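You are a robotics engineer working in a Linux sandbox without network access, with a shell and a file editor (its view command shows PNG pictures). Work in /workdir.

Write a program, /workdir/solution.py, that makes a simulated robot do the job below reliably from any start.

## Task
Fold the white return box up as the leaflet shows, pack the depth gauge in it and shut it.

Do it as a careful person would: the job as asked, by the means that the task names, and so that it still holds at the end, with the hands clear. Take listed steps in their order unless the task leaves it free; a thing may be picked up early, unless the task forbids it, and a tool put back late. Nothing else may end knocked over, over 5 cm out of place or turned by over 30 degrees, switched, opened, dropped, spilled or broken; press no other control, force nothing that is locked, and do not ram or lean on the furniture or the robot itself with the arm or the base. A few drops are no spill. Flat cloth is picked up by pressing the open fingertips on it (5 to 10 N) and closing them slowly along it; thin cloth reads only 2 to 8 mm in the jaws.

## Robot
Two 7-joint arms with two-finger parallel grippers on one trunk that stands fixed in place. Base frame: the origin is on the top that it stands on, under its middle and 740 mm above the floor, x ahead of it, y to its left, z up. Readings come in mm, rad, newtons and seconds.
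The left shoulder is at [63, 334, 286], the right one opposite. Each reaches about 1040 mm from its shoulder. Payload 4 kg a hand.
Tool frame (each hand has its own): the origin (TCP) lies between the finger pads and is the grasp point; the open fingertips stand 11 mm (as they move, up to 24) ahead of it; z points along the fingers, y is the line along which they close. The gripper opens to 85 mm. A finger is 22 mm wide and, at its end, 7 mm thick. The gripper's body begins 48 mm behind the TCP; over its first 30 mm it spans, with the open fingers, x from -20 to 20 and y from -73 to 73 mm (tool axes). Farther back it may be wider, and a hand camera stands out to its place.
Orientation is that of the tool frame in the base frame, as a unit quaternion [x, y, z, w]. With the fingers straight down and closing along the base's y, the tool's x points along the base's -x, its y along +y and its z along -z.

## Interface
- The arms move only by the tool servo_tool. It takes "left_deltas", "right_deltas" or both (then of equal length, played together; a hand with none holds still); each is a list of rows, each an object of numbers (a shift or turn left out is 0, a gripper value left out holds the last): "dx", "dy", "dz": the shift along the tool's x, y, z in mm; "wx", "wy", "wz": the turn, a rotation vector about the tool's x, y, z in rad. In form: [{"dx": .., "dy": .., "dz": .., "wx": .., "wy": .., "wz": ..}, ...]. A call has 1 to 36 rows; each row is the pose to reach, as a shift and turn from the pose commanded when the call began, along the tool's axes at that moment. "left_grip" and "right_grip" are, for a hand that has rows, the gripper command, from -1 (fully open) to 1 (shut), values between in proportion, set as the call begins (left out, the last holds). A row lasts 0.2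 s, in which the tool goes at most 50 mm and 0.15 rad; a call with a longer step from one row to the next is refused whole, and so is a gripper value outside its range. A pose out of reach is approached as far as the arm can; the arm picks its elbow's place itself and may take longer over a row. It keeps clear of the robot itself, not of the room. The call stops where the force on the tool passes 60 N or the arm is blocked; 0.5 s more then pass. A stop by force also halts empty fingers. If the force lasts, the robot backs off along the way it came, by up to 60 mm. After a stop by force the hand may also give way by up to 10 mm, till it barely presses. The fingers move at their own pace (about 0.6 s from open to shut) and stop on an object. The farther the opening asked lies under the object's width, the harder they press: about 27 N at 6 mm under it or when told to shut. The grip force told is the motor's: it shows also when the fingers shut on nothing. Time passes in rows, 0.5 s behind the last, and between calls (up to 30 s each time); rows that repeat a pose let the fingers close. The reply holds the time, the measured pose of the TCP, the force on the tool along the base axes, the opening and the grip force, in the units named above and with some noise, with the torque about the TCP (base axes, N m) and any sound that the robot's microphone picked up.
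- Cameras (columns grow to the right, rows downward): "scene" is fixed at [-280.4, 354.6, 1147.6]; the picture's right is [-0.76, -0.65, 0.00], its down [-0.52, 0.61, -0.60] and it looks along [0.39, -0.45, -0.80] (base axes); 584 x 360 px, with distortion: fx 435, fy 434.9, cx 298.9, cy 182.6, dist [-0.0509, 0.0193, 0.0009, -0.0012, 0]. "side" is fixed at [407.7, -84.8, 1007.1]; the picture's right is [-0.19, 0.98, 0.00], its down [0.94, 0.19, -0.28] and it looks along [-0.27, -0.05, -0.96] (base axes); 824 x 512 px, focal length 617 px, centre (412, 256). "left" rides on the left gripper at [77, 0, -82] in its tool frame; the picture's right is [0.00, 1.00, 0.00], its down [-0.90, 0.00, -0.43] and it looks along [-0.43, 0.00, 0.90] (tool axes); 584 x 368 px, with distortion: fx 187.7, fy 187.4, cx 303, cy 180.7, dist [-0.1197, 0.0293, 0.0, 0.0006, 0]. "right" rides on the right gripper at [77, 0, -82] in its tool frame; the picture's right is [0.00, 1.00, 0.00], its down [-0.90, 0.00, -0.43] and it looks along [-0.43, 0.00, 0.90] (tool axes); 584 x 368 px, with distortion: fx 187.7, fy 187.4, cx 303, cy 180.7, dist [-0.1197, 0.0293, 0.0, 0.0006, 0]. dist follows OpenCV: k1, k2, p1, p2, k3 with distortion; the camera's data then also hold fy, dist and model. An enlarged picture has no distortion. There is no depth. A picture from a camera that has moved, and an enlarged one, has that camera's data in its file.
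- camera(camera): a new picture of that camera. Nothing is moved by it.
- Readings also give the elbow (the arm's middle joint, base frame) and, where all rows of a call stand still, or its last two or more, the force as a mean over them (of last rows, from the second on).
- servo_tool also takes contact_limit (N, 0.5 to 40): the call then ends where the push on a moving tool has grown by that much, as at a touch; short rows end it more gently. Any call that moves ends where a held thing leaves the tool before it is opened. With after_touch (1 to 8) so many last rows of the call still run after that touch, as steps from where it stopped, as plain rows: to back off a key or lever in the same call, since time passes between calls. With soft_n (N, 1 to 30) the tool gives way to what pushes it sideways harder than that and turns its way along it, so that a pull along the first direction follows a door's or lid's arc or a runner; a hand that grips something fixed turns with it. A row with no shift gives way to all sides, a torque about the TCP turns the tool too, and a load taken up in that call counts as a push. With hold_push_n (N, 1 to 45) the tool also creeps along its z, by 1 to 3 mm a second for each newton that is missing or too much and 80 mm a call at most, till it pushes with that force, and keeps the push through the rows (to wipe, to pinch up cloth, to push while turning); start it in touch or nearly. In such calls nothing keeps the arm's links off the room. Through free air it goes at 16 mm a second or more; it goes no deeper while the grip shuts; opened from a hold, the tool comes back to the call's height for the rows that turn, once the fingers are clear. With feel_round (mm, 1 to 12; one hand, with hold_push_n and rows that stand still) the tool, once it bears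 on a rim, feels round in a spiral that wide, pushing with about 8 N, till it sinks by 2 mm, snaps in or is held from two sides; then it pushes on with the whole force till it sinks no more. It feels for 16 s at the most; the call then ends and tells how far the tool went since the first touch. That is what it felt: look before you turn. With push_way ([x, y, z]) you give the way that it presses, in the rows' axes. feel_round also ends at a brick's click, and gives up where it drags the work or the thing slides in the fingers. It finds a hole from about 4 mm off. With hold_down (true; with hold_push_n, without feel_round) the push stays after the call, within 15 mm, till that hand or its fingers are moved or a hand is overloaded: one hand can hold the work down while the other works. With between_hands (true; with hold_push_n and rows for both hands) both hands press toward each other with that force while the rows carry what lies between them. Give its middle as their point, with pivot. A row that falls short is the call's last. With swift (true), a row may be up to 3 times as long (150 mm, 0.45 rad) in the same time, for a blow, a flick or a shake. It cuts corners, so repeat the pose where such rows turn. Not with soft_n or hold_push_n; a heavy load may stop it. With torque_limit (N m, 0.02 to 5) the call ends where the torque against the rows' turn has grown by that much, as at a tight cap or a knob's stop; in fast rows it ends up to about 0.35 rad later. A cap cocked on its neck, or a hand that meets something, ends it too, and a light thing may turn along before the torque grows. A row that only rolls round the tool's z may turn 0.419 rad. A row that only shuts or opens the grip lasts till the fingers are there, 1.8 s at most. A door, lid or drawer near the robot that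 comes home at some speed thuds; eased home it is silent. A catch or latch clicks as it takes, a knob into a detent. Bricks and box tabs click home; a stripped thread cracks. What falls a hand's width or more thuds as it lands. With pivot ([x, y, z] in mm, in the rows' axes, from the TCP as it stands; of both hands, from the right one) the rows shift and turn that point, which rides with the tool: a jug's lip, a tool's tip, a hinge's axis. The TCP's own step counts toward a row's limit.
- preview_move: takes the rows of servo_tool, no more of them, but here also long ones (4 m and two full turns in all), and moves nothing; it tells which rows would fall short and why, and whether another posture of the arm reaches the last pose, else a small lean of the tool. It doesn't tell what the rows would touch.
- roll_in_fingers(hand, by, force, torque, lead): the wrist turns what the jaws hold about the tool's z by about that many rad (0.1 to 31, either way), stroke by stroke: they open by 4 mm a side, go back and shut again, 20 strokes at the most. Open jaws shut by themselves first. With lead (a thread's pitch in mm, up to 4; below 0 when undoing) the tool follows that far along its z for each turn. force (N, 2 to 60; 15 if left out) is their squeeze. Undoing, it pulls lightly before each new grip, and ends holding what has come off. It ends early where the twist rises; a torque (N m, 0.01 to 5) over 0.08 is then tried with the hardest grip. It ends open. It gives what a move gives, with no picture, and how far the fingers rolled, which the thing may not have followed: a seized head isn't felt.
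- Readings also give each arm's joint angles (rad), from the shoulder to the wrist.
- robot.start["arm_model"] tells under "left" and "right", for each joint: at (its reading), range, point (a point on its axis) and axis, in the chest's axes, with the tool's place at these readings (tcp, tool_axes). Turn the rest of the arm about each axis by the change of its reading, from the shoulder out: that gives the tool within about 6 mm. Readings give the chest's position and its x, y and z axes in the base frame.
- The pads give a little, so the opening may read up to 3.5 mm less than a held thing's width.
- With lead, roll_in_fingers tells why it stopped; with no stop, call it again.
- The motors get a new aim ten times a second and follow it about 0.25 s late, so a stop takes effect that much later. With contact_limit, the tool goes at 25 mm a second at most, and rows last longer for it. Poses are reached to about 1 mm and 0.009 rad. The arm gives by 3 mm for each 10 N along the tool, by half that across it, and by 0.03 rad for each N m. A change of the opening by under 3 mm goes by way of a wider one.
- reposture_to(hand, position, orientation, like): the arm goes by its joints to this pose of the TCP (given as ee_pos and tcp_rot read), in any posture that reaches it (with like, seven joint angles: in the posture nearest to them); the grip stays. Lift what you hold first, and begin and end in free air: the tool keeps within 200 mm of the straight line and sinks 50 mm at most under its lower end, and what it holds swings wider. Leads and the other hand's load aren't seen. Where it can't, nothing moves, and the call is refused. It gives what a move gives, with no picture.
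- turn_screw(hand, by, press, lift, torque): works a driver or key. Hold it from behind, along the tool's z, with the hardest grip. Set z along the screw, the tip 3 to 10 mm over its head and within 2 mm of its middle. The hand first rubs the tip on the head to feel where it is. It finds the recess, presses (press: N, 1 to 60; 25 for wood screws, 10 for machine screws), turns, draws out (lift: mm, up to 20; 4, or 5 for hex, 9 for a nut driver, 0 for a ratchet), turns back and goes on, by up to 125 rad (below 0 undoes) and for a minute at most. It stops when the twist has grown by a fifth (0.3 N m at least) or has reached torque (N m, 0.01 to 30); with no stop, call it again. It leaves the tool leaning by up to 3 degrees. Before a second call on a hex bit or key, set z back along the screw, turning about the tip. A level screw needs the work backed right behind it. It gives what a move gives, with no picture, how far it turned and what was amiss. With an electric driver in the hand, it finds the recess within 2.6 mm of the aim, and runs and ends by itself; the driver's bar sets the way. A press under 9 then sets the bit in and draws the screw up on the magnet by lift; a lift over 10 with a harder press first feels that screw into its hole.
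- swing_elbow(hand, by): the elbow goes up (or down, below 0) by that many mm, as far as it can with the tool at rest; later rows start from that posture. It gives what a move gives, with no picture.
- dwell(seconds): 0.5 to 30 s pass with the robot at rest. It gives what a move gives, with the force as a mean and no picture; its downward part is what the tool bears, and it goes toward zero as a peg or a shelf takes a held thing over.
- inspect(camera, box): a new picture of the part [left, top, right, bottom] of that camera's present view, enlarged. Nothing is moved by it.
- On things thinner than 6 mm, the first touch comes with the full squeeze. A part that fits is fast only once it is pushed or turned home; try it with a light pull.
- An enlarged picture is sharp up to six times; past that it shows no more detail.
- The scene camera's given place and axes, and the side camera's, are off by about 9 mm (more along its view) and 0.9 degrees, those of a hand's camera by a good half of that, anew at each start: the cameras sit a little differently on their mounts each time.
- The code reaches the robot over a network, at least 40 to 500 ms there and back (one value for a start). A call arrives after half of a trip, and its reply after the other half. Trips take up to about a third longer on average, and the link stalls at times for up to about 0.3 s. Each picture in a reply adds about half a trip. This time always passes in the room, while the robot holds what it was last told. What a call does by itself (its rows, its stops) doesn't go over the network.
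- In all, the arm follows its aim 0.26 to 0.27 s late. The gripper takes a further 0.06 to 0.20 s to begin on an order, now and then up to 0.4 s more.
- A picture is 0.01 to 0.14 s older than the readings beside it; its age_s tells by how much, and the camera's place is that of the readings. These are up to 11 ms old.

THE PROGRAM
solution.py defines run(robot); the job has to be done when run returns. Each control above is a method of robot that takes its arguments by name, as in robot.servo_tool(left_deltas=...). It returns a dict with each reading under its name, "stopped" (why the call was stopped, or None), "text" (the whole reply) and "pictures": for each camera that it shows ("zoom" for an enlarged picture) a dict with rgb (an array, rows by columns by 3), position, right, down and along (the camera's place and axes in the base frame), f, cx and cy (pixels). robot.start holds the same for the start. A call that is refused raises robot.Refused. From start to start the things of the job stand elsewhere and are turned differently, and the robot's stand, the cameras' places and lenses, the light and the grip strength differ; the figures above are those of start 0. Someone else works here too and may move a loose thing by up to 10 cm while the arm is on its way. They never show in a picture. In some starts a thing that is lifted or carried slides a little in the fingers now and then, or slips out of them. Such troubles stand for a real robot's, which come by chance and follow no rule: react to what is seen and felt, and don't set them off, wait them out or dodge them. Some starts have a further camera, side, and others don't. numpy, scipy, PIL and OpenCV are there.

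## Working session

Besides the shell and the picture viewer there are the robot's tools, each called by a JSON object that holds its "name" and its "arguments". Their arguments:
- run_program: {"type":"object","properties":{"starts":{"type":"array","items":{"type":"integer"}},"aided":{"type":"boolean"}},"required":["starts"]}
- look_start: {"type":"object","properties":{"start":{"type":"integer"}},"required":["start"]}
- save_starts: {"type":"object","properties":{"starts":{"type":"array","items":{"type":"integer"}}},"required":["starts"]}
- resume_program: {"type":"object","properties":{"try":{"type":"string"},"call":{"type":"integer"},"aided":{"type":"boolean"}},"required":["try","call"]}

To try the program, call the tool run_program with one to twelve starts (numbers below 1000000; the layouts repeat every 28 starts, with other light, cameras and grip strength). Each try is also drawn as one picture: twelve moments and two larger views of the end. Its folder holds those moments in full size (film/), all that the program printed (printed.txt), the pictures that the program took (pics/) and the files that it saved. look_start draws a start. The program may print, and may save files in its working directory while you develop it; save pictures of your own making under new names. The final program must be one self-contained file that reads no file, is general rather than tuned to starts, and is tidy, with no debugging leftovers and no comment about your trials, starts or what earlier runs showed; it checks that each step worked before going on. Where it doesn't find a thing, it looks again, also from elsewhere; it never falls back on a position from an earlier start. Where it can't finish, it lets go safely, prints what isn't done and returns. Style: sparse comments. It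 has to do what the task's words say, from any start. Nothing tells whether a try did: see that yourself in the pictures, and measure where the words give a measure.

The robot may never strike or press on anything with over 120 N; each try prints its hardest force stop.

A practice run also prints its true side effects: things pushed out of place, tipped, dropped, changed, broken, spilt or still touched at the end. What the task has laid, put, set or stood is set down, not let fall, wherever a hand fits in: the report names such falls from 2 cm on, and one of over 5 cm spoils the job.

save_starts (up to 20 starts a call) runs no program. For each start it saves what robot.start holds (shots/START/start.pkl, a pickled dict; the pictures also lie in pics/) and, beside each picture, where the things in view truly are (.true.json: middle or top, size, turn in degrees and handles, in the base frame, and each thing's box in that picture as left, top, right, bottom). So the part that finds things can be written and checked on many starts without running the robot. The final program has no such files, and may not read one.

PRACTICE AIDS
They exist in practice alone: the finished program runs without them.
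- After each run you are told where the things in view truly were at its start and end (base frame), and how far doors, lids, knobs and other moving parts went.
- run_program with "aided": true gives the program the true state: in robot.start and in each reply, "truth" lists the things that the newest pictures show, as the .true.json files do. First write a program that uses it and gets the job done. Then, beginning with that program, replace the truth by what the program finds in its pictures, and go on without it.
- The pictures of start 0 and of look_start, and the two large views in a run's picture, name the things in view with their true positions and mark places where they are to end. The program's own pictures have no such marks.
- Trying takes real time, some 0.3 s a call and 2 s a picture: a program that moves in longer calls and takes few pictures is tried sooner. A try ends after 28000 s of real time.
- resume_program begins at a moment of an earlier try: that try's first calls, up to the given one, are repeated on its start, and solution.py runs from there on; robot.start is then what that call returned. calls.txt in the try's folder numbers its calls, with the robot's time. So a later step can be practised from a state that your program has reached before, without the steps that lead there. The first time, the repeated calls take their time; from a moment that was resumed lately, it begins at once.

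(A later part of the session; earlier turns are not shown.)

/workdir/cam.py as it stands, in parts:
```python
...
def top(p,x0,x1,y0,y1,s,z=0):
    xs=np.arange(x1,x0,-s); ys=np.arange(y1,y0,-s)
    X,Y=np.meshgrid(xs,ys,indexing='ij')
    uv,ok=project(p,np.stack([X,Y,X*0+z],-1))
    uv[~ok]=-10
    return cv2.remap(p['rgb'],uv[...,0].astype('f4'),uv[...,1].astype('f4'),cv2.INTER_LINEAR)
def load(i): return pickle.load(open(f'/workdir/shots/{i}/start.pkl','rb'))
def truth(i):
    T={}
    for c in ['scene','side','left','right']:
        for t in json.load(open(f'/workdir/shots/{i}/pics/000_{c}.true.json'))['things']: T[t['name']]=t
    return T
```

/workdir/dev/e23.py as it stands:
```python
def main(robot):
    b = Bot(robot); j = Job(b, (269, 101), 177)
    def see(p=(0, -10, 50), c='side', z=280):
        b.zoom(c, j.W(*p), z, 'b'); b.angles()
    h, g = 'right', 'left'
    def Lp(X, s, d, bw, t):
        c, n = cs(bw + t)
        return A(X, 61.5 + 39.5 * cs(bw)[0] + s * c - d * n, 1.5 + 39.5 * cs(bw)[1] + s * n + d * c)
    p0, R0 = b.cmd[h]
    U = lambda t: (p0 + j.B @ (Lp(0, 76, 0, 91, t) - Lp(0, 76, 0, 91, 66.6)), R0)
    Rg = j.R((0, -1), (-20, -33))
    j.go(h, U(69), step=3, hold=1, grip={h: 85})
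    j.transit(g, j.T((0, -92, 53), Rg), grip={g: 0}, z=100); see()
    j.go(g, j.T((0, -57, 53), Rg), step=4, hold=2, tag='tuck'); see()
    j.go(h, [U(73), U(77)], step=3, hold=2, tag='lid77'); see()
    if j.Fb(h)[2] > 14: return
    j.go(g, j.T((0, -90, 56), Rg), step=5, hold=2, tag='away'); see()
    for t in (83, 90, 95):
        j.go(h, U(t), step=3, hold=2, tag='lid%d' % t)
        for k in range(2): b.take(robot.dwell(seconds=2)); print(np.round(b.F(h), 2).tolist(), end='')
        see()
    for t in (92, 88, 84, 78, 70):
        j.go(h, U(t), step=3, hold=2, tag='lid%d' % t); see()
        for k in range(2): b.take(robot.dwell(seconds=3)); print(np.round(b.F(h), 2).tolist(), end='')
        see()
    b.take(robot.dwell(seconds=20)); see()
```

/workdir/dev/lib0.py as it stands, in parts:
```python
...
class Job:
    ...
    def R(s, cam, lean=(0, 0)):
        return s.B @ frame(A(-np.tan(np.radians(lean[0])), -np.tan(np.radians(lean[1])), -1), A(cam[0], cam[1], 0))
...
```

View /workdir/v/a.png

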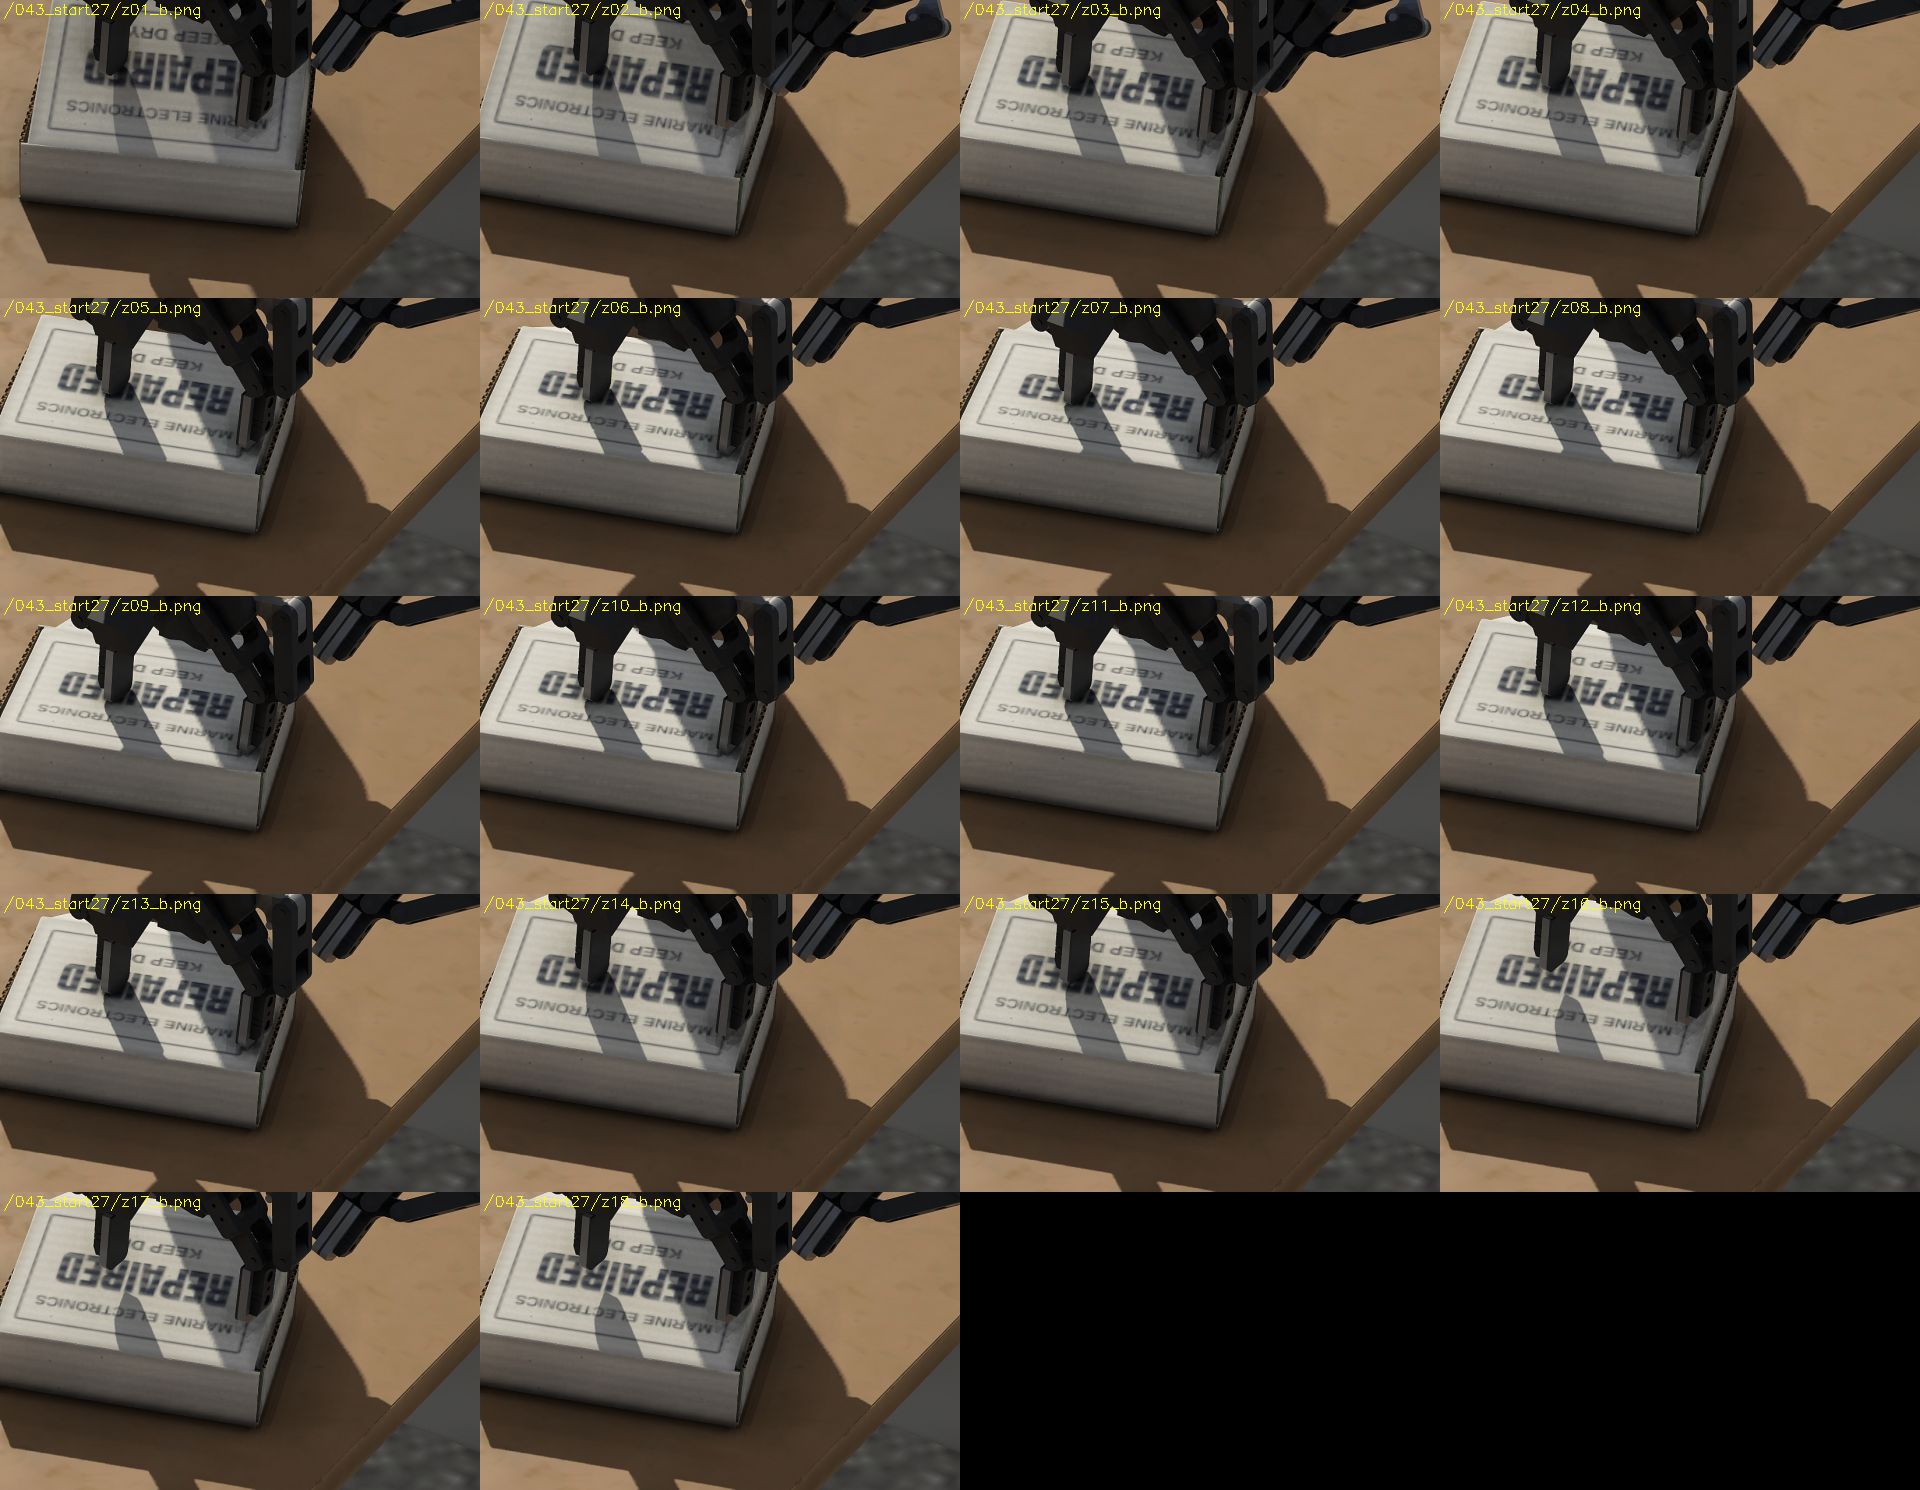

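```bash
cd /workdir; sed -i 's/grip={g: 0}, z=100); see()/grip={g: 0}, z=175); see()\n    if np.linalg.norm(A(*b.truth[""]["centre"][:2]) - j.C[:2]) > 8: return/' dev/e23.py; sed -i 's/j.T((0, -92, 53), Rg)/j.T((0, -95, 53), Rg)/' dev/e23.py; cat dev/lib0.py dev/e23.py > solution.py; tail -25 solution.py
```

```text
    def see(p=(0, -10, 50), c='side', z=280):
        b.zoom(c, j.W(*p), z, 'b'); b.angles()
    h, g = 'right', 'left'
    def Lp(X, s, d, bw, t):
        c, n = cs(bw + t)
        return A(X, 61.5 + 39.5 * cs(bw)[0] + s * c - d * n, 1.5 + 39.5 * cs(bw)[1] + s * n + d * c)
    p0, R0 = b.cmd[h]
    U = lambda t: (p0 + j.B @ (Lp(0, 76, 0, 91, t) - Lp(0, 76, 0, 91, 66.6)), R0)
    Rg = j.R((0, -1), (-20, -33))
    j.go(h, U(69), step=3, hold=1, grip={h: 85})
    j.transit(g, j.T((0, -95, 53), Rg), grip={g: 0}, z=175); see()
    if np.linalg.norm(A(*b.truth[""]["centre"][:2]) - j.C[:2]) > 8: return
    j.go(g, j.T((0, -57, 53), Rg), step=4, hold=2, tag='tuck'); see()
    j.go(h, [U(73), U(77)], step=3, hold=2, tag='lid77'); see()
    if j.Fb(h)[2] > 14: return
    j.go(g, j.T((0, -90, 56), Rg), step=5, hold=2, tag='away'); see()
    for t in (83, 90, 95):
        j.go(h, U(t), step=3, hold=2, tag='lid%d' % t)
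        for k in range(2): b.take(robot.dwell(seconds=2)); print(np.round(b.F(h), 2).tolist(), end='')
        see()
    for t in (92, 88, 84, 78, 70):
        j.go(h, U(t), step=3, hold=2, tag='lid%d' % t); see()
        for k in range(2): b.take(robot.dwell(seconds=3)); print(np.round(b.F(h), 2).tolist(), end='')
        see()
    b.take(robot.dwell(seconds=20)); see()
```

{"name": "resume_program", "arguments": {"try": "042_start27", "call": 259, "aided": true}}

```text
start 27: the program ran to its end; ended at 603 s after 49 calls; force stops 0; side effects: none; picture: runs/044_start27/film.png
truly, at the start (base frame, mm): white return box middle [241.0, -110.0, 2.0], turned 81.0 degrees; depth gauge middle [244.0, 254.0, 10.0], turned 22.0 degrees; white return box inside top [240.0, -110.0, 3.0], turned 81.0 degrees; white return box inner wall middle [366.0, -131.0, 2.0], turned to -0.0 degrees (shut 90.0, open 0.0); white return box wall top middle [344.0, -127.0, 2.0], turned to -0.0 degrees (shut 90.0, open 0.0); white return box left front ear middle [306.0, -223.0, 2.0], turned to -0.0 degrees (shut 90.0, open 0.0); white return box front wall middle [321.0, -123.0, 2.0], turned to -0.0 degrees (shut 90.0, open 0.0); white return box right front ear middle [339.0, -24.0, 2.0], turned to -0.0 degrees (shut 90.0, open 0.0); white return box left side middle [225.0, -210.0, 2.0], turned to 0.0 degrees (shut 90.0, open 0.0); white return box right side middle [257.0, -10.0, 2.0], turned to 0.0 degrees (shut 90.0, open 0.0)
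truly, at the end (base frame, mm): white return box middle [268.0, 101.0, 2.0], turned 177.0 degrees; white return box inside top [268.0, 100.0, 3.0], turned 177.0 degrees; white return box lid middle [268.0, 97.0, 37.0], turned to 92.8 degrees (shut 90.0, open 0.0); white return box wall top middle [271.0, 160.0, 41.0], turned to 85.9 degrees (shut 90.0, open 0.0); white return box front wall middle [271.0, 163.0, 21.0], turned to 89.2 degrees (shut 90.0, open 0.0); white return box right lid wing middle [190.0, 102.0, 23.0], turned to 87.1 degrees (shut 90.0, open 0.0); white return box inner wall middle [270.0, 156.0, 22.0], turned to 93.0 degrees (shut 90.0, open 0.0); white return box right side middle [186.0, 105.0, 21.0], turned to 89.4 degrees (shut 90.0, open 0.0); white return box lid flap middle [270.0, 153.0, 19.0], turned to 87.5 degrees (shut 90.0, open 0.0); white return box back wall middle [265.0, 40.0, 21.0], turned to 90.6 degrees (shut 90.0, open 0.0); white return box left back ear middle [324.0, 41.0, 21.0], turned to 89.9 degrees (shut 90.0, open 0.0); white return box left lid wing middle [345.0, 95.0, 23.0], turned to 87.1 degrees (shut 90.0, open 0.0); white return box left side middle [349.0, 98.0, 21.0], turned to 89.4 degrees (shut 90.0, open 0.0)
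truly, parts that move: white return box inner wall turns from 90 (shut) to 0 (open) degrees: -0 at the start, -0 to 93.2 on the way, 93 at the end; white return box wall top turns from 90 (shut) to 0 (open) degrees: -0 at the start, -0 to 85.9 on the way, 85.9 at the end; white return box left front ear turns from 90 (shut) to 0 (open) degrees: -0 at the start, -0 to 89.5 on the way, 89.5 at the end; white return box front wall turns from 90 (shut) to 0 (open) degrees: -0 at the start, -0 to 89.2 on the way, 89.2 at the end; white return box right front ear turns from 90 (shut) to 0 (open) degrees: -0 at the start, -0 to -0 on the way, -0 at the end; white return box left side turns from 90 (shut) to 0 (open) degrees: 0 at the start, 0 to 89.4 on the way, 89.4 at the end; white return box right side turns from 90 (shut) to 0 (open) degrees: 0 at the start, 0 to 89.4 on the way, 89.4 at the end; white return box lid turns from 90 (shut) to 0 (open) degrees: 67.2 at the start, 67.2 to 92.8 on the way, 92.8 at the end
    bw=91 fw=89 iw=93 lbe=90 lfe=90 llw=86 ls=89 lid=70 lid flap=70 rlw=86 rs=89 wt=86 [269.0, 101.0, 2.0] 177.0 0
tuck    t=513.2 | l err[ 0.4 -1.1  0. ] 0.3d F[0.1 2.5 0.1] o0.0  
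    lid flap=108 [269.0, 101.0, 2.0] 177.0 0
lid77   t=515.1 | r err[ 2.5 -0.4  2.8] 0.6d F[ 1.9 -4.9  6.8] o85.9  
    lid=74 lid flap=112 [268.0, 101.0, 2.0] 177.0 0
away    t=517.6 | l err[-0.8 -1.6  0.2] 0.2d F[ 0.1 -0.1 -0. ] o0.0  
    lid=78 lid flap=97 [268.0, 101.0, 2.0] 177.0 0
lid83   t=519.3 | r err[0.1 0.7 0.1] 0.2d F[-0.4  0.1  2.7] o84.8  
[-0.2, -0.06, 2.15][-0.29, -0.23, 1.63]    lid=85 lid flap=94 [268.0, 101.0, 2.0] 177.0 0
lid90   t=526.3 | r err[1.3 1.1 1.5] 0.2d F[ 0.2 -0.9  4.6] o85.5  
[0.22, -0.47, 4.3][0.22, -0.51, 4.06]    lid=90 lid flap=90 [268.0, 101.0, 2.0] 177.0 0
lid95   t=533.1 | r err[1.4 1.6 5.3] 0.2d F[ 2.1 -1.9 11.8] o86.0  
[2.21, -1.68, 11.92][1.99, -1.35, 11.65]    lid=93 lid flap=88 [268.0, 101.0, 1.0] 177.0 0
lid92   t=539.7 | r err[0.6 1.2 1.4] 0.3d F[ 0.7 -0.7  5.5] o85.5  
     [268.0, 101.0, 2.0] 177.0 0
[0.88, -0.46, 5.6][0.7, -0.51, 5.43]     [268.0, 101.0, 2.0] 177.0 0
lid88   t=548.4 | r err[ 0.   0.7 -0.8] 0.4d F[-0.2  0.2  0.3] o85.2  
     [268.0, 101.0, 2.0] 177.0 0
[-0.02, 0.03, 0.15][0.02, -0.05, -0.01]     [268.0, 101.0, 2.0] 177.0 0
lid84   t=557.1 | r err[-0.1 -0.1 -0.4] 0.4d F[-0.3  0.2 -0.2] o85.2  
     [268.0, 101.0, 2.0] 177.0 0
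[-0.06, 0.05, -0.1][-0.05, 0.02, 0.0]     [268.0, 101.0, 2.0] 177.0 0
lid78   t=566.1 | r err[-0.   0.3  0.3] 0.4d F[-0.   0.3 -0. ] o85.2  
     [268.0, 101.0, 2.0] 177.0 0
[0.0, 0.02, 0.06][0.02, 0.0, -0.03]     [268.0, 101.0, 2.0] 177.0 0
lid70   t=575.2 | r err[-0.3  0.7 -0.7] 0.4d F[-0.1 -0.3  0.3] o85.2  
     [268.0, 101.0, 2.0] 177.0 0
[0.05, -0.12, -0.05][-0.01, 0.03, -0.07]     [268.0, 101.0, 2.0] 177.0 0
     [268.0, 101.0, 2.0] 177.0 0
```

```bash
cd /workdir; for f in e7 e10 e11 e12 e13 e15 e18; do echo "#### $f"; cat dev/$f.py; done; cat cam.py
```

```text
#### e7
def run(robot):
    b = Bot(robot); j = Job(b, (295, -17), 89)
    b.go(left=(b.cmd['left'][0] + A(0, 0, 60), b.cmd['left'][1]), right=b.cmd['right'], hold=4, grip={'left': 0}); b.sync('left'); b.sync('right')
    for sx, h, g in ((-1, 'right', 'left'), (1, 'left', 'right')):
        R = j.R((sx, 0))
        j.transit(h, j.T((sx * 150, 0, 90), R))
        j.hold(g, (-sx * 45, 0), j.R((-sx, 0), (-sx * 20, 0)), 32)
        P = j.lift(h, A(sx * 81.5, 0), (sx, 0), 39, R)
        push = lambda t, r=30: P(r * cs(t)[0] + 1.5 * cs(t)[1], 1.5 + r * cs(t)[1] - 1.5 * cs(t)[0])
        see = lambda: j.see('side')
        j.go(h, [push(t) for t in range(70, 161, 10)], step=6, hold=2, tag='push')
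        b.take(robot.dwell(seconds=4))
        j.go(h, [push(t) for t in range(150, 69, -20)], hold=1)
        j.ear(h, sx, -1, R); j.ear(h, sx, 1, R); see()
    h = 'left'; R = j.R((0, -1))
    j.transit(h, j.T((0, -170, 90), R))
    j.hold('right', (0, 42), j.R((0, 1), (0, 15)), 32)
    def see(): j.see('scene', (0, -50, 20), 330)
    see()
    P = j.lift(h, A(0, -100.5), (0, -1), 42.5, R, n=13)
    see()
    push = lambda t, r=32: P(r * cs(t)[0] + 1.5 * cs(t)[1], 1.5 + r * cs(t)[1] - 1.5 * cs(t)[0])
    j.go(h, [push(t) for t in range(70, 131, 10)], step=6, hold=2, tag='push'); see()
    j.go(h, [push(t) for t in range(140, 151, 10)], step=6, hold=2, tag='push'); see()
    b.take(robot.dwell(seconds=3))
    j.go(h, [push(t) for t in range(140, 49, -15)], hold=2); see()
    P = j.lift(h, A(0, -61.5), (0, -1), 40.5, R)
    see()
    j.go(h, [push(t, 30) for t in range(70, 96, 5)], step=6, hold=2, tag='push'); see()
    b.take(robot.dwell(seconds=3))
    j.go(h, [push(t, 30) for t in range(85, 29, -15)], hold=2); see()
#### e10
def run(robot):
    b = Bot(robot); j = Job(b, (293, -16), 88.6)
    h = 'left'; R = j.R((0, -1))
    def see(): j.see('scene', (0, -50, 20), 260)
    P = lambda r, z: j.T((0, -61.5 - r - 11, z), R)
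    j.go(h, [P(80, 30), P(60, -30), P(30, -30)] + [P(33 * cs(t)[0] if t < 30 else 41 * cs(t)[0] - 1, 33 * cs(t)[1] - 2) for t in range(-20, 91, 10)], hold=2, tag='wall'); see()
    b.take(robot.dwell(seconds=3))
    j.go(h, [P(40, 30), P(60, 60)], hold=1); see()
    def D(y, z, w, a):
        R = j.R((1, 0), (0, -a)); c, n = cs(a)
        return tip(j.W(0, y + c * w / 2, z + n * w / 2), R, (0, 0, reach(w)))
    j.transit(h, D(-100, 25, 85, 30), grip={h: 85}, z=130)
    j.go(h, [D(-85, 28, 85, 30), D(-63, 36, 85, 30)], step=6, hold=2, tag='wall'); see()
    j.go(h, [D(-63, 36, 85, 35)], hold=1)
    for w in (68, 51, 34): j.go(h, D(-63, 36, w, 35), grip={h: w}, hold=1)
    see()
    j.go(h, D(-63, 36, 34, 15), rstep=.06, hold=2, tag='a15'); see()
    j.go(h, D(-63, 32, 34, 0), rstep=.06, hold=2, tag='a0'); see()
    for z in (22, 12, 6): j.go(h, D(-63, z, 34, 0), step=3, hold=2, tag='z%d' % z); see()
    for w in (26, 18, 10, 0):
        j.go(h, D(-63, 6, max(w, 10), 0), grip={h: w}, hold=3, tag='sq%d' % w); print(b.last['left_finger_force'], end=''); see()
#### e11
def run(robot):
    b = Bot(robot); j = Job(b, (295, -14), 89)
    h = 'left'
    def see(): j.see('scene', (0, -50, 20), 220)
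    base = set(robot.start)
    def say(): print(b.last['left_finger_force'], {k: v for k, v in b.last.items() if k not in base and 'mean' not in k}, end='')
    def D(y, z, w, a):
        R = j.R((1, 0), (0, -a)); c, n = cs(a)
        return tip(j.W(0, y + c * w / 2, z + n * w / 2), R, (0, 0, reach(w)))
    print(robot.start['time'], robot.start['left_opening'])
    for w in (26, 18, 10):
        j.go(h, D(-63, 6, max(w, 10), 0), grip={h: w}, hold=3, tag='sq%d' % w); say(); see()
    j.go(h, D(-63, 6, 30, 0), grip={h: 36}, hold=3, tag='open'); say(); see()
    j.go(h, D(-63, 6, 10, 0), grip={h: 0}, hold=8, tag='shut'); say(); see()
    print(b.last['text'][-500:])
    j.go(h, D(-63, -1, 10, 0), hold=3, tag='down'); say(); see()
    j.go(h, D(-68, 6, 20, 0), hold=3, grip={h: 36}, tag='open'); say(); see()
    j.go(h, D(-68, 80, 20, 0), hold=3, tag='open'); say(); see()
#### e12
def run(robot):
    b = Bot(robot); j = Job(b, (296, -14), 89)
    b.go(right=(b.cmd['right'][0] + A(0, -40, 90), b.cmd['right'][1]), left=b.cmd['left'], hold=4); b.sync('left'); b.sync('right')
    def see(p=(0, 120, 20), c='side'): j.see(c, p, 420)
    j.transit('right', j.T((-130, 60, 100), j.R((-1, 0))))
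    h = 'left'; R = j.R((1, 0))
    j.go(h, j.T((0, -58, 60), R), grip={h: 0}, hold=2)
    for z in (40, 36): j.go(h, j.T((0, -57, z), R), step=4, hold=2, tag='top'); see((0, 0, 20))
    j.go(h, j.T((0, -58, 60), R), hold=1); see((0, 0, 20))
    j.carry('left', (345, 0), 90); j.letgo('left'); see()
    for sx, h, g in ((-1, 'right', 'left'), (1, 'left', 'right')):
        R = j.R((sx, 0))
        j.transit(h, j.T((sx * 140, 140, 90), R))
        j.hold(g, (-sx * 42, 140), j.R((-sx, 0), (-sx * 15, 0)), 32)
        L = 28
        P = j.lift(h, A(sx * 77.2, 150), (sx, 0), L, R, upto=45); see()
        j.go(h, [j.fold(P, t, L) for t in range(50, 161, 10)], step=6, hold=2, tag='push'); see()
        b.take(robot.dwell(seconds=3))
        j.go(h, [j.fold(P, t, L) for t in range(150, 49, -20)], hold=1); see()
    j.transit('right', j.T((-130, 60, 100), j.R((-1, 0))))
    j.carry('left', (270, 90), 180, cam=-1); see()
#### e13
def run(robot):
    b = Bot(robot); j = Job(b, (272, 89), 180)
    def see(p=(0, 90, 40), c='side'): j.see(c, p, 450)
    b.go(left=(b.cmd['left'][0] + A(0, 0, 80), b.cmd['left'][1]), right=b.cmd['right'], hold=4); b.sync('left'); b.sync('right')
    h, g = 'right', 'left'; R = j.R((0, 1))
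    j.hold(g, (0, -15), j.R((0, -1), (-15, -20)), 25)
    def Wg(t, lift=0):
        c, n = cs(t); y, z = 145 - 61.5, 12 - 1.5 + lift
        return j.T((-77.2, 61.5 + y * c - z * n, 1.5 + y * n + z * c), j.R((0, 1), (0, 35 - t)))
    j.transit(h, Wg(0, 35), grip={h: 30}); j.go(h, Wg(0), hold=1); j.go(h, Wg(0), hold=3, grip={h: 0}, tag='grip'); see()
    j.go(h, [Wg(t) for t in range(5, 41, 5)], hold=2, tag='w40'); see()
    j.go(h, [Wg(t) for t in range(45, 61, 5)], hold=2, tag='w75'); see()
    b.take(robot.dwell(seconds=3))
    j.go(h, [Wg(t) for t in range(55, 29, -5)], hold=1); j.go(h, Wg(30), hold=2, grip={h: 30}); j.go(h, Wg(30, 50), hold=1); see()
    Rg = j.R((0, -1), (-20, -33))
    j.transit(g, j.T((0, -66, 60), Rg))
    j.go(g, j.T((0, -66, 35), Rg), step=5, hold=2, tag='hold'); print(j.tipof(g)); see()
    P = lambda t, m=25, d=0: j.T((0, 61.5 + 153.7 * cs(t)[0] + 11 + d, 1.5 + 153.7 * cs(t)[1] - m), R)
    j.transit(h, P(28, d=15), z=190, grip={h: 0})
    j.go(h, [P(t) for t in range(28, 61, 4)], step=10, hold=2, tag='up'); see()
    j.go(h, [P(t) for t in range(65, 91, 5)], step=10, hold=2, tag='up'); see()
    Q = lambda t, rho, bw=90: j.T((0, 61.5 + 39.5 * cs(bw)[0] - rho * cs(t)[1] + 1.5 * cs(t)[0] + 11, 1.5 + 39.5 * cs(bw)[1] + rho * cs(t)[0] + 1.5 * cs(t)[1]), R)
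    for ts, bw in (((10, 20), 90), ((30, 40), 90), ((50, 60), 86), ((65, 70), 80), ((75, 80), 80), ((85, 90), 82), ((92,), 92)):
        j.go(h, [Q(t, 86, bw) for t in ts], step=6, hold=2, tag='lid%d' % ts[-1]); see()
    b.take(robot.dwell(seconds=10))
    j.go(h, (b.cmd[h][0] + A(0, 0, 70), R), step=8, hold=2, tag='off'); see()
    j.go(g, (b.cmd[g][0] + A(30, 30, 50), Rg), hold=2, tag='off'); see()
#### e15
def run(robot):
    b = Bot(robot); j = Job(b, (296, -14), 89)
    b.go(right=(b.cmd['right'][0] + A(0, -40, 90), b.cmd['right'][1]), left=b.cmd['left'], hold=4); b.sync('left'); b.sync('right')
    def see(p=(0, 90, 30), c='side', z=420): j.see(c, p, z)
    j.transit('right', j.T((-130, 60, 100), j.R((-1, 0))))
    j.carry('left', (345, 0), 90); j.letgo('left'); see()
    for sx, h, g in ((-1, 'right', 'left'), (1, 'left', 'right')):
        R = j.R((sx, 0))
        j.transit(h, j.T((sx * 140, 140, 90), R))
        j.hold(g, (-sx * 42, 150), j.R((-sx, 0), (-sx * 15, 0)), 32)
        L = 30.5
        P = j.lift(h, A(sx * 77.2, 150), (sx, 0), L, R, upto=45)
        j.go(h, [j.fold(P, t, L) for t in range(50, 121, 10)], step=6, hold=2)
        b.take(robot.dwell(seconds=1))
        j.go(h, [j.fold(P, t, L) for t in range(110, 49, -20)], hold=1); see()
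    j.transit('right', j.T((-130, 60, 100), j.R((-1, 0))))
    j.carry('left', (272, 90), 180, cam=-1); j.letgo('left'); see()
    h, g = 'right', 'left'; R = j.R((0, 1))
    j.transit(h, j.T((0, 275, 90), R))
    j.hold(g, (0, 128), j.R((0, -1), (0, -20)), 32)
    L = 31
    P = j.lift(h, A(0, 213.7), (0, 1), L, R, upto=45)
    j.go(h, [j.fold(P, t, L) for t in range(50, 131, 10)], step=6, hold=2)
    b.take(robot.dwell(seconds=1))
    j.go(h, [j.fold(P, t, L) for t in range(110, 49, -20)], hold=1); see()
    j.hold(g, (0, -15), j.R((0, -1), (-15, -20)), 25)
    def Wg(t, lift=0):
        c, n = cs(t); y, z = 150 - 61.5, 12 - 1.5 + lift
        return j.T((-78, 61.5 + y * c - z * n, 1.5 + y * n + z * c), j.R((0, 1), (0, 35 - t)))
    j.transit(h, Wg(0, 35), grip={h: 40}); j.go(h, Wg(0), hold=1); j.go(h, Wg(0), hold=3, grip={h: 0}, tag='grip')
    j.go(h, [Wg(t) for t in range(5, 61, 5)], hold=2, tag='w60'); see()
    b.take(robot.dwell(seconds=3))
    j.go(h, [Wg(t) for t in range(55, 29, -5)], hold=1); j.go(h, Wg(30), hold=2, grip={h: 40}); j.go(h, Wg(30, 50), hold=1); see()
    Rg = j.R((0, -1), (-20, -33))
    j.transit(g, j.T((0, -66, 60), Rg))
    j.go(g, j.T((0, -66, 35), Rg), step=5, hold=2, tag='hold')
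    P = lambda t, m=25, d=0: j.T((0, 61.5 + 153.7 * cs(t)[0] + 11 + d, 1.5 + 153.7 * cs(t)[1] - m), R)
    j.transit(h, P(28, d=15), z=190, grip={h: 0})
    j.go(h, [P(t) for t in range(28, 91, 4)], step=10, hold=2, tag='up'); see()
    Q = lambda t, rho, bw=90: j.T((0, 61.5 + 39.5 * cs(bw)[0] - rho * cs(t)[1] + 1.5 * cs(t)[0] + 11, 1.5 + 39.5 * cs(bw)[1] + rho * cs(t)[0] + 1.5 * cs(t)[1]), R)
    for ts in ((10, 20), (30, 40), (50, 58)):
        j.go(h, [Q(t, 84) for t in ts], step=6, hold=2, tag='lid%d' % ts[-1]); see((0, 0, 50), z=300)
        if j.Fb(h)[2] > 10: return
#### e18
def run(robot):
    b = Bot(robot); j = Job(b, (275, 92), 180)
    def see(p=(0, 10, 50), c='side', z=330): j.see(c, p, z)
    h, g = 'right', 'left'; R = j.R((0, 1))
    j.go(h, (b.cmd[h][0] + A(0, -110, 0), b.cmd[h][1]), step=12, grip={h: 0}); j.go(h, (b.cmd[h][0] + A(0, -60, 30), b.cmd[h][1]))
    j.go(g, (b.cmd[g][0] + A(0, 20, 70), b.cmd[g][1]), hold=2); b.sync(g); b.sync(h); see()
    j.transit(g, (A(250, 560, 250), frame(A(0, 0, -1), A(0, 1, 0))), z=200)
    G = A(244, 254, 0); Rg = rz(22) @ frame(A(0, 0, -1), A(1, 0, 0))
    j.transit(h, (G + A(0, 0, 70), Rg), grip={h: 80}, z=190)
    j.go(h, (G + A(0, 0, 22), Rg), hold=1)
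    j.go(h, (G + A(0, 0, 22), Rg), hold=4, grip={h: 44}, tag='grip'); print(b.last['right_finger_force'])
    j.go(h, (G + A(0, 0, 80), Rg), hold=1, tag='lift')
    b.take(robot.dwell(seconds=5)); print('weight', np.round(b.F(h), 2).tolist())
    Rp = j.R((-1, 0))
    j.transit(h, (j.W(0, 0, 90), Rp)); j.go(h, (j.W(0, 0, 25.5), Rp), step=10, hold=2, tag='down')
    j.go(h, (j.W(0, 0, 25.5), Rp), hold=3, grip={h: 66}); j.go(h, (j.W(0, -10, 110), Rp), hold=1)
    b.take(robot.dwell(seconds=5)); print('empty', np.round(b.F(h), 2).tolist()); see()
    j.transit(h, (j.W(-35, 200, 190), R), z=190, grip={h: 85})
    def Lp(X, s, d, bw, t):
        c, n = cs(bw + t)
        return A(X, 61.5 + 39.5 * cs(bw)[0] + s * c - d * n, 1.5 + 39.5 * cs(bw)[1] + s * n + d * c)
    def V(bw, t, dep, s=80, off=0):
        lo = Lp(-77.2, s, dep - 1.5 - off, bw, t); up = Lp(-77.2 + np.sqrt(85 ** 2 - dep ** 2), s, -1.5 - off, bw, t)
        y = unit(up - lo); z = unit(A(0, 0, -1) + y * y[2]); x = np.cross(y, z)
        if x[1] < 0: x, y = -x, -y
        Rr = j.B @ np.stack([x, y, z], 1)
        return tip(j.W(*(lo + up) / 2), Rr, (-11, 0, reach(85)))
    Rg = j.R((0, -1), (-20, -33))
    j.transit(g, (A(380, 300, 200), Rg), z=200); j.transit(g, j.T((0, -66, 60), Rg), grip={g: 0})
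    j.go(g, j.T((0, -66, 36), Rg), step=5, hold=2, tag='hold')
    P = lambda t, m=25, d=0: tip(j.W(-35, 61.5 + 153.7 * cs(t)[0] + d, 1.5 + 153.7 * cs(t)[1] - m), R, (-11, 0, reach(85)))
    j.transit(h, P(40, d=15), z=190, grip={h: 85})
    j.go(h, [P(t) for t in range(40, 91, 5)], step=10, hold=2, tag='up'); see()
    j.go(h, [V(88, t, 0) for t in (15, 25, 37)], step=6, hold=2, tag='lid37'); see()
    j.go(g, j.T((0, -75, 70), Rg), hold=1); see()
    Rw = j.R((1, 0), (15, 0))
    Wp = lambda bw, t, X=77.2: tip(j.W(*Lp(X, 80, 19, bw, t)), Rw, (-11, 0, 24))
    j.go(g, [j.T((20, -75, 160), j.R((1, -1), (-10, -10))), j.T((110, 0, 140), j.R((1, 0))), Wp(88, 37, 125)], hold=1, tag='round'); b.sync(g)
    if np.linalg.norm(j.C[:2] - (274, 93)) > 15: return
    b.go(left=Wp(88, 37), right=V(88, 37, 21), step=6, hold=2, tag='tuck'); see()
    for ts in ((42, 48), (54, 60), (66, 70)):
        b.go(left=[Wp(88, t) for t in ts], right=[V(88, t, 21) for t in ts], step=4, hold=2, tag='lid%d' % ts[-1]); see()
        if j.Fb(h)[2] > 10: return
    b.go(left=Wp(88, 70, 110), right=V(88, 70, 0), step=6, hold=2, tag='untuck'); see()
    j.go(g, [j.T((110, -20, 110), j.R((1, 0))), j.T((50, -70, 130), j.R((1, -1), (-10, -15))), j.T((0, -90, 53), Rg)], hold=1, tag='round'); b.sync(g)
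    j.go(g, j.T((0, -56, 53), Rg), step=4, hold=2, tag='tuck'); see()
    j.go(h, [V(88, t, 0) for t in (75, 80)], step=4, hold=2, tag='lid80'); see()
    if j.Fb(h)[2] > 14: return
    j.go(g, j.T((0, -90, 56), Rg), step=5, hold=2, tag='away'); see()
    for t in (86, 92, 96):
        j.go(h, V(90, t, -6), step=4, hold=3, tag='lid%d' % t); see()
    for t in (90, 80, 60):
        j.go(h, V(90, t, -6), step=4, hold=3); b.take(robot.dwell(seconds=5)); print(t, np.round(b.F(h), 2).tolist(), end=''); see()
    b.take(robot.dwell(seconds=20)); see()
import numpy as np,cv2,json,pickle
def project(p,P):
    P=np.asarray(P,float)-np.asarray(p['position'],float)
    z=P@np.asarray(p['along']); 
    zz=np.where(z>1,z,1)
    x=P@np.asarray(p['right'])/zz; y=P@np.asarray(p['down'])/zz
    r2=x*x+y*y
    ok=z>1
    if 'dist' in p:
        k1,k2,p1,p2,k3=p['dist']
        ok&=r2<6
        k=1+k1*r2+k2*r2**2+k3*r2**3
        x,y=x*k+2*p1*x*y+p2*(r2+2*x*x), y*k+p1*(r2+2*y*y)+2*p2*x*y
    return np.stack([p['f']*x+p['cx'],p.get('fy',p['f'])*y+p['cy']],-1),ok
def top(p,x0,x1,y0,y1,s,z=0):
    xs=np.arange(x1,x0,-s); ys=np.arange(y1,y0,-s)
    X,Y=np.meshgrid(xs,ys,indexing='ij')
    uv,ok=project(p,np.stack([X,Y,X*0+z],-1))
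    uv[~ok]=-10
    return cv2.remap(p['rgb'],uv[...,0].astype('f4'),uv[...,1].astype('f4'),cv2.INTER_LINEAR)
def load(i): return pickle.load(open(f'/workdir/shots/{i}/start.pkl','rb'))
def truth(i):
    T={}
    for c in ['scene','side','left','right']:
        for t in json.load(open(f'/workdir/shots/{i}/pics/000_{c}.true.json'))['things']: T[t['name']]=t
    return T
```

```bash
cd /workdir; python3 - <<'E'
import pickle, json, glob
import numpy as np
for i in range(28):
    s=pickle.load(open(f'shots/{i}/start.pkl','rb'))
    fs=sorted(glob.glob(f'shots/{i}/pics/*.true.json'))
    T={}
    for f in fs:
        d=json.load(open(f))
        for x in (d['things'] if isinstance(d,dict) else d): T[x['name']]=x
    b=T.get('white return box',{}); g=T.get('depth gauge',{})
    oth=[(k,v.get('centre'),v.get('yaw')) for k,v in T.items() if 'white' not in k and 'gauge' not in k]
    print(i,list(s['pictures']),b.get('centre'),b.get('yaw'),b.get('size'),g.get('centre'),g.get('yaw'),g.get('size'),oth, np.round(s['left_ee_pos']), np.round(s['right_ee_pos']))
E
```

```text
0 ['scene', 'right', 'left', 'side'] [188.0, -146.0, 2.0] 67.0 [163.0, 123.0, 3.0] [163.0, 56.0, 10.0] -146.0 [92.0, 52.0, 19.0] [] [372. -57. 268.] [ 433. -560.  304.]
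1 ['scene', 'right', 'left', 'side'] [190.0, -22.0, 2.0] 69.0 [163.0, 123.0, 3.0] [229.0, 151.0, 10.0] -1.0 [92.0, 52.0, 19.0] [] [479. 257. 256.] [ 444. -119.  267.]
2 ['scene', 'right', 'left', 'side'] [101.0, -92.0, 2.0] 57.0 [163.0, 123.0, 3.0] [252.0, 84.0, 10.0] -45.0 [92.0, 52.0, 19.0] [] [542.  40. 284.] [ 505. -488.  327.]
3 ['scene', 'right', 'left', 'side'] [154.0, -41.0, 2.0] -177.0 [163.0, 123.0, 3.0] [156.0, 148.0, 10.0] 3.0 [92.0, 52.0, 19.0] [] [460. 290. 243.] [450. -98. 248.]
4 ['scene', 'right', 'left', 'side'] [253.0, -36.0, 2.0] 101.0 [163.0, 123.0, 3.0] [195.0, 183.0, 10.0] 16.0 [92.0, 52.0, 19.0] [] [394. 237. 306.] [ 444. -120.  242.]
5 ['scene', 'right', 'left', 'side'] [144.0, -106.0, 2.0] 93.0 [163.0, 123.0, 3.0] [183.0, 172.0, 10.0] 33.0 [92.0, 52.0, 19.0] [] [541.  47. 286.] [ 507. -325.  307.]
6 ['scene', 'right', 'left', 'side'] [269.0, -367.0, 2.0] -42.0 [163.0, 123.0, 3.0] [458.0, -470.0, 10.0] -96.0 [92.0, 52.0, 19.0] [('leaflet', [589.0, -150.0, 133.0], -39.0)] [537. -80. 310.] [ 425. -527.  340.]
7 ['scene', 'right', 'left', 'side'] [190.0, -243.0, 2.0] -68.0 [163.0, 123.0, 3.0] [268.0, -431.0, 10.0] -139.0 [92.0, 52.0, 19.0] [('leaflet', [365.0, 59.0, 133.0], -42.0)] [373. -53. 326.] [ 480. -545.  281.]
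8 ['scene', 'right', 'left', 'side'] [192.0, 88.0, 2.0] -13.0 [163.0, 123.0, 3.0] [314.0, -98.0, 10.0] -61.0 [92.0, 52.0, 19.0] [('leaflet', [519.0, 96.0, 133.0], -94.0)] [477. 328. 328.] [ 447. -109.  233.]
9 ['scene', 'right', 'left', 'side'] [170.0, -157.0, 2.0] 54.0 [163.0, 123.0, 3.0] [199.0, 141.0, 10.0] -130.0 [92.0, 52.0, 19.0] [] [543.  -8. 296.] [ 394. -458.  318.]
10 ['scene', 'right', 'left', 'side'] [283.0, -125.0, 2.0] 61.0 [163.0, 123.0, 3.0] [203.0, 146.0, 10.0] -55.0 [92.0, 52.0, 19.0] [] [540.  63. 295.] [ 463. -284.  298.]
11 ['scene', 'right', 'left', 'side'] [240.0, -339.0, 2.0] -57.0 [163.0, 123.0, 3.0] [477.0, -412.0, 10.0] 79.0 [92.0, 52.0, 19.0] [('leaflet', [531.0, -110.0, 133.0], -44.0)] [452. -84. 243.] [ 518. -541.  285.]
12 ['scene', 'right', 'left', 'side'] [175.0, -203.0, 2.0] 171.0 [163.0, 123.0, 3.0] [207.0, 17.0, 10.0] -107.0 [92.0, 52.0, 19.0] [] [593. -39. 242.] [ 372. -504.  316.]
13 ['scene', 'right', 'left', 'side'] [214.0, -122.0, 2.0] 78.0 [163.0, 123.0, 3.0] [177.0, 107.0, 10.0] 15.0 [92.0, 52.0, 19.0] [] [375.  27. 271.] [ 481. -390.  243.]
14 ['scene', 'right', 'left', 'side'] [257.0, -402.0, 2.0] 19.0 [163.0, 123.0, 3.0] [533.0, -582.0, 10.0] 10.0 [92.0, 52.0, 19.0] [('leaflet', [458.0, -96.0, 133.0], -37.0)] [369. -75. 343.] [ 392. -459.  291.]
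15 ['scene', 'right', 'left', 'side'] [89.0, -168.0, 2.0] 177.0 [163.0, 123.0, 3.0] [59.0, 173.0, 10.0] 70.0 [92.0, 52.0, 19.0] [] [538. -79. 308.] [ 492. -569.  263.]
16 ['scene', 'right', 'left', 'side'] [368.0, 405.0, 2.0] -56.0 [163.0, 123.0, 3.0] [50.0, 154.0, 10.0] 60.0 [92.0, 52.0, 19.0] [('leaflet', [518.0, 186.0, 133.0], -132.0)] [424. 560. 332.] [376.   6. 278.]
17 ['scene', 'right', 'left', 'side'] [173.0, -65.0, 2.0] 143.0 [163.0, 123.0, 3.0] [131.0, 129.0, 10.0] 55.0 [92.0, 52.0, 19.0] [] [521. 257. 247.] [ 433. -155.  284.]
18 ['scene', 'right', 'left', 'side'] [214.0, -99.0, 2.0] 86.0 [163.0, 123.0, 3.0] [235.0, 80.0, 10.0] -135.0 [92.0, 52.0, 19.0] [] [446. 110. 321.] [ 475. -361.  271.]
19 ['scene', 'right', 'left', 'side'] [159.0, -108.0, 2.0] 52.0 [163.0, 123.0, 3.0] [152.0, 104.0, 10.0] -115.0 [92.0, 52.0, 19.0] [] [449.  99. 311.] [ 364. -282.  336.]
20 ['scene', 'right', 'left', 'side'] [494.0, 324.0, 2.0] 138.0 [163.0, 123.0, 3.0] [735.0, 380.0, 10.0] 127.0 [92.0, 52.0, 19.0] [('leaflet', [299.0, 518.0, 133.0], 27.0)] [404. 537. 342.] [376.  16. 340.]
21 ['scene', 'right', 'left', 'side'] [211.0, -120.0, 2.0] 62.0 [163.0, 123.0, 3.0] [298.0, 75.0, 10.0] 51.0 [92.0, 52.0, 19.0] [] [539.  71. 289.] [ 479. -404.  241.]
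22 ['scene', 'right', 'left', 'side'] [93.0, -181.0, 2.0] 158.0 [163.0, 123.0, 3.0] [150.0, 147.0, 10.0] -38.0 [92.0, 52.0, 19.0] [] [453. -75. 342.] [ 499. -560.  273.]
23 ['scene', 'right', 'left', 'side'] [172.0, -115.0, 2.0] 113.0 [163.0, 123.0, 3.0] [68.0, 121.0, 10.0] 154.0 [92.0, 52.0, 19.0] [] [543.  -7. 317.] [ 404. -460.  317.]
24 ['scene', 'right', 'left', 'side'] [196.0, -158.0, 2.0] 33.0 [163.0, 123.0, 3.0] [259.0, 37.0, 10.0] -77.0 [92.0, 52.0, 19.0] [] [543. -24. 330.] [ 405. -553.  318.]
25 ['scene', 'right', 'left', 'side'] [182.0, -85.0, 2.0] 111.0 [163.0, 123.0, 3.0] [187.0, 115.0, 10.0] 28.0 [92.0, 52.0, 19.0] [] [539.  74. 331.] [ 453. -300.  339.]
26 ['scene', 'right', 'left', 'side'] [151.0, -144.0, 2.0] 144.0 [163.0, 123.0, 3.0] [171.0, 101.0, 10.0] 114.0 [92.0, 52.0, 19.0] [] [376. -13. 270.] [ 468. -416.  266.]
27 ['scene', 'right', 'left', 'side'] [241.0, -110.0, 2.0] 81.0 [163.0, 123.0, 3.0] [244.0, 254.0, 10.0] 22.0 [92.0, 52.0, 19.0] [] [465. 282. 294.] [ 501. -210.  297.]
```

```bash
cd /workdir; cat > lay.py <<'E'
import numpy as np, cv2, sys
from cam import *
out=[]
s=4.0
for i in range(28):
    st=load(i); T=truth(i)
    ims=[top(st['pictures'][c],-350,950,-800,800,s) for c in ('scene','side')]
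    im=ims[0].copy(); m=im.sum(2)==0; im[m]=ims[1][m]
    # prefer the browner pixel
    br=lambda a:(a[...,0].astype(int)-a[...,2])/(a.sum(2)+30.)
    m=br(ims[1])>br(im)+0.05; im[m]=ims[1][m]
    for c in ('left','right'):
        k=top(st['pictures'][c],-350,950,-800,800,s); m=(im.sum(2)==0)&(k.sum(2)>0); im[m]=k[m]
    im=np.ascontiguousarray(im)
    px=lambda p:(int((800-p[1])/s),int((950-p[0])/s))
    b=T['white return box']; a=np.radians(b['yaw']); R=np.array([[np.cos(a),-np.sin(a)],[np.sin(a),np.cos(a)]])
    o=np.array([(-80,-143),(80,-143),(80,-106),(120,-106),(120,103),(107,103),(107,208),(77,214),(70,244),(-70,244),(-77,214),(-107,208),(-107,103),(-120,103),(-120,-106),(-80,-106)])@R.T+b['centre'][:2]
    cv2.polylines(im,[np.array([px(p) for p in o])],True,(0,255,0),1)
    cv2.circle(im,px(T['depth gauge']['centre']),8,(255,0,0),2)
    for p in ((0,0),(60,330),(60,-330)): cv2.circle(im,px(p),11,(0,128,255),1)
    cv2.putText(im,str(i),(4,22),0,.8,(255,255,0),2)
    out.append(im)
rows=[np.hstack(out[k:k+5]+[out[0]*0]*(5-len(out[k:k+5]))) for k in range(0,28,5)]
cv2.imwrite('v/a.png',np.vstack(rows)[...,::-1])
E
python3 lay.py
```

```text
(no output)
```

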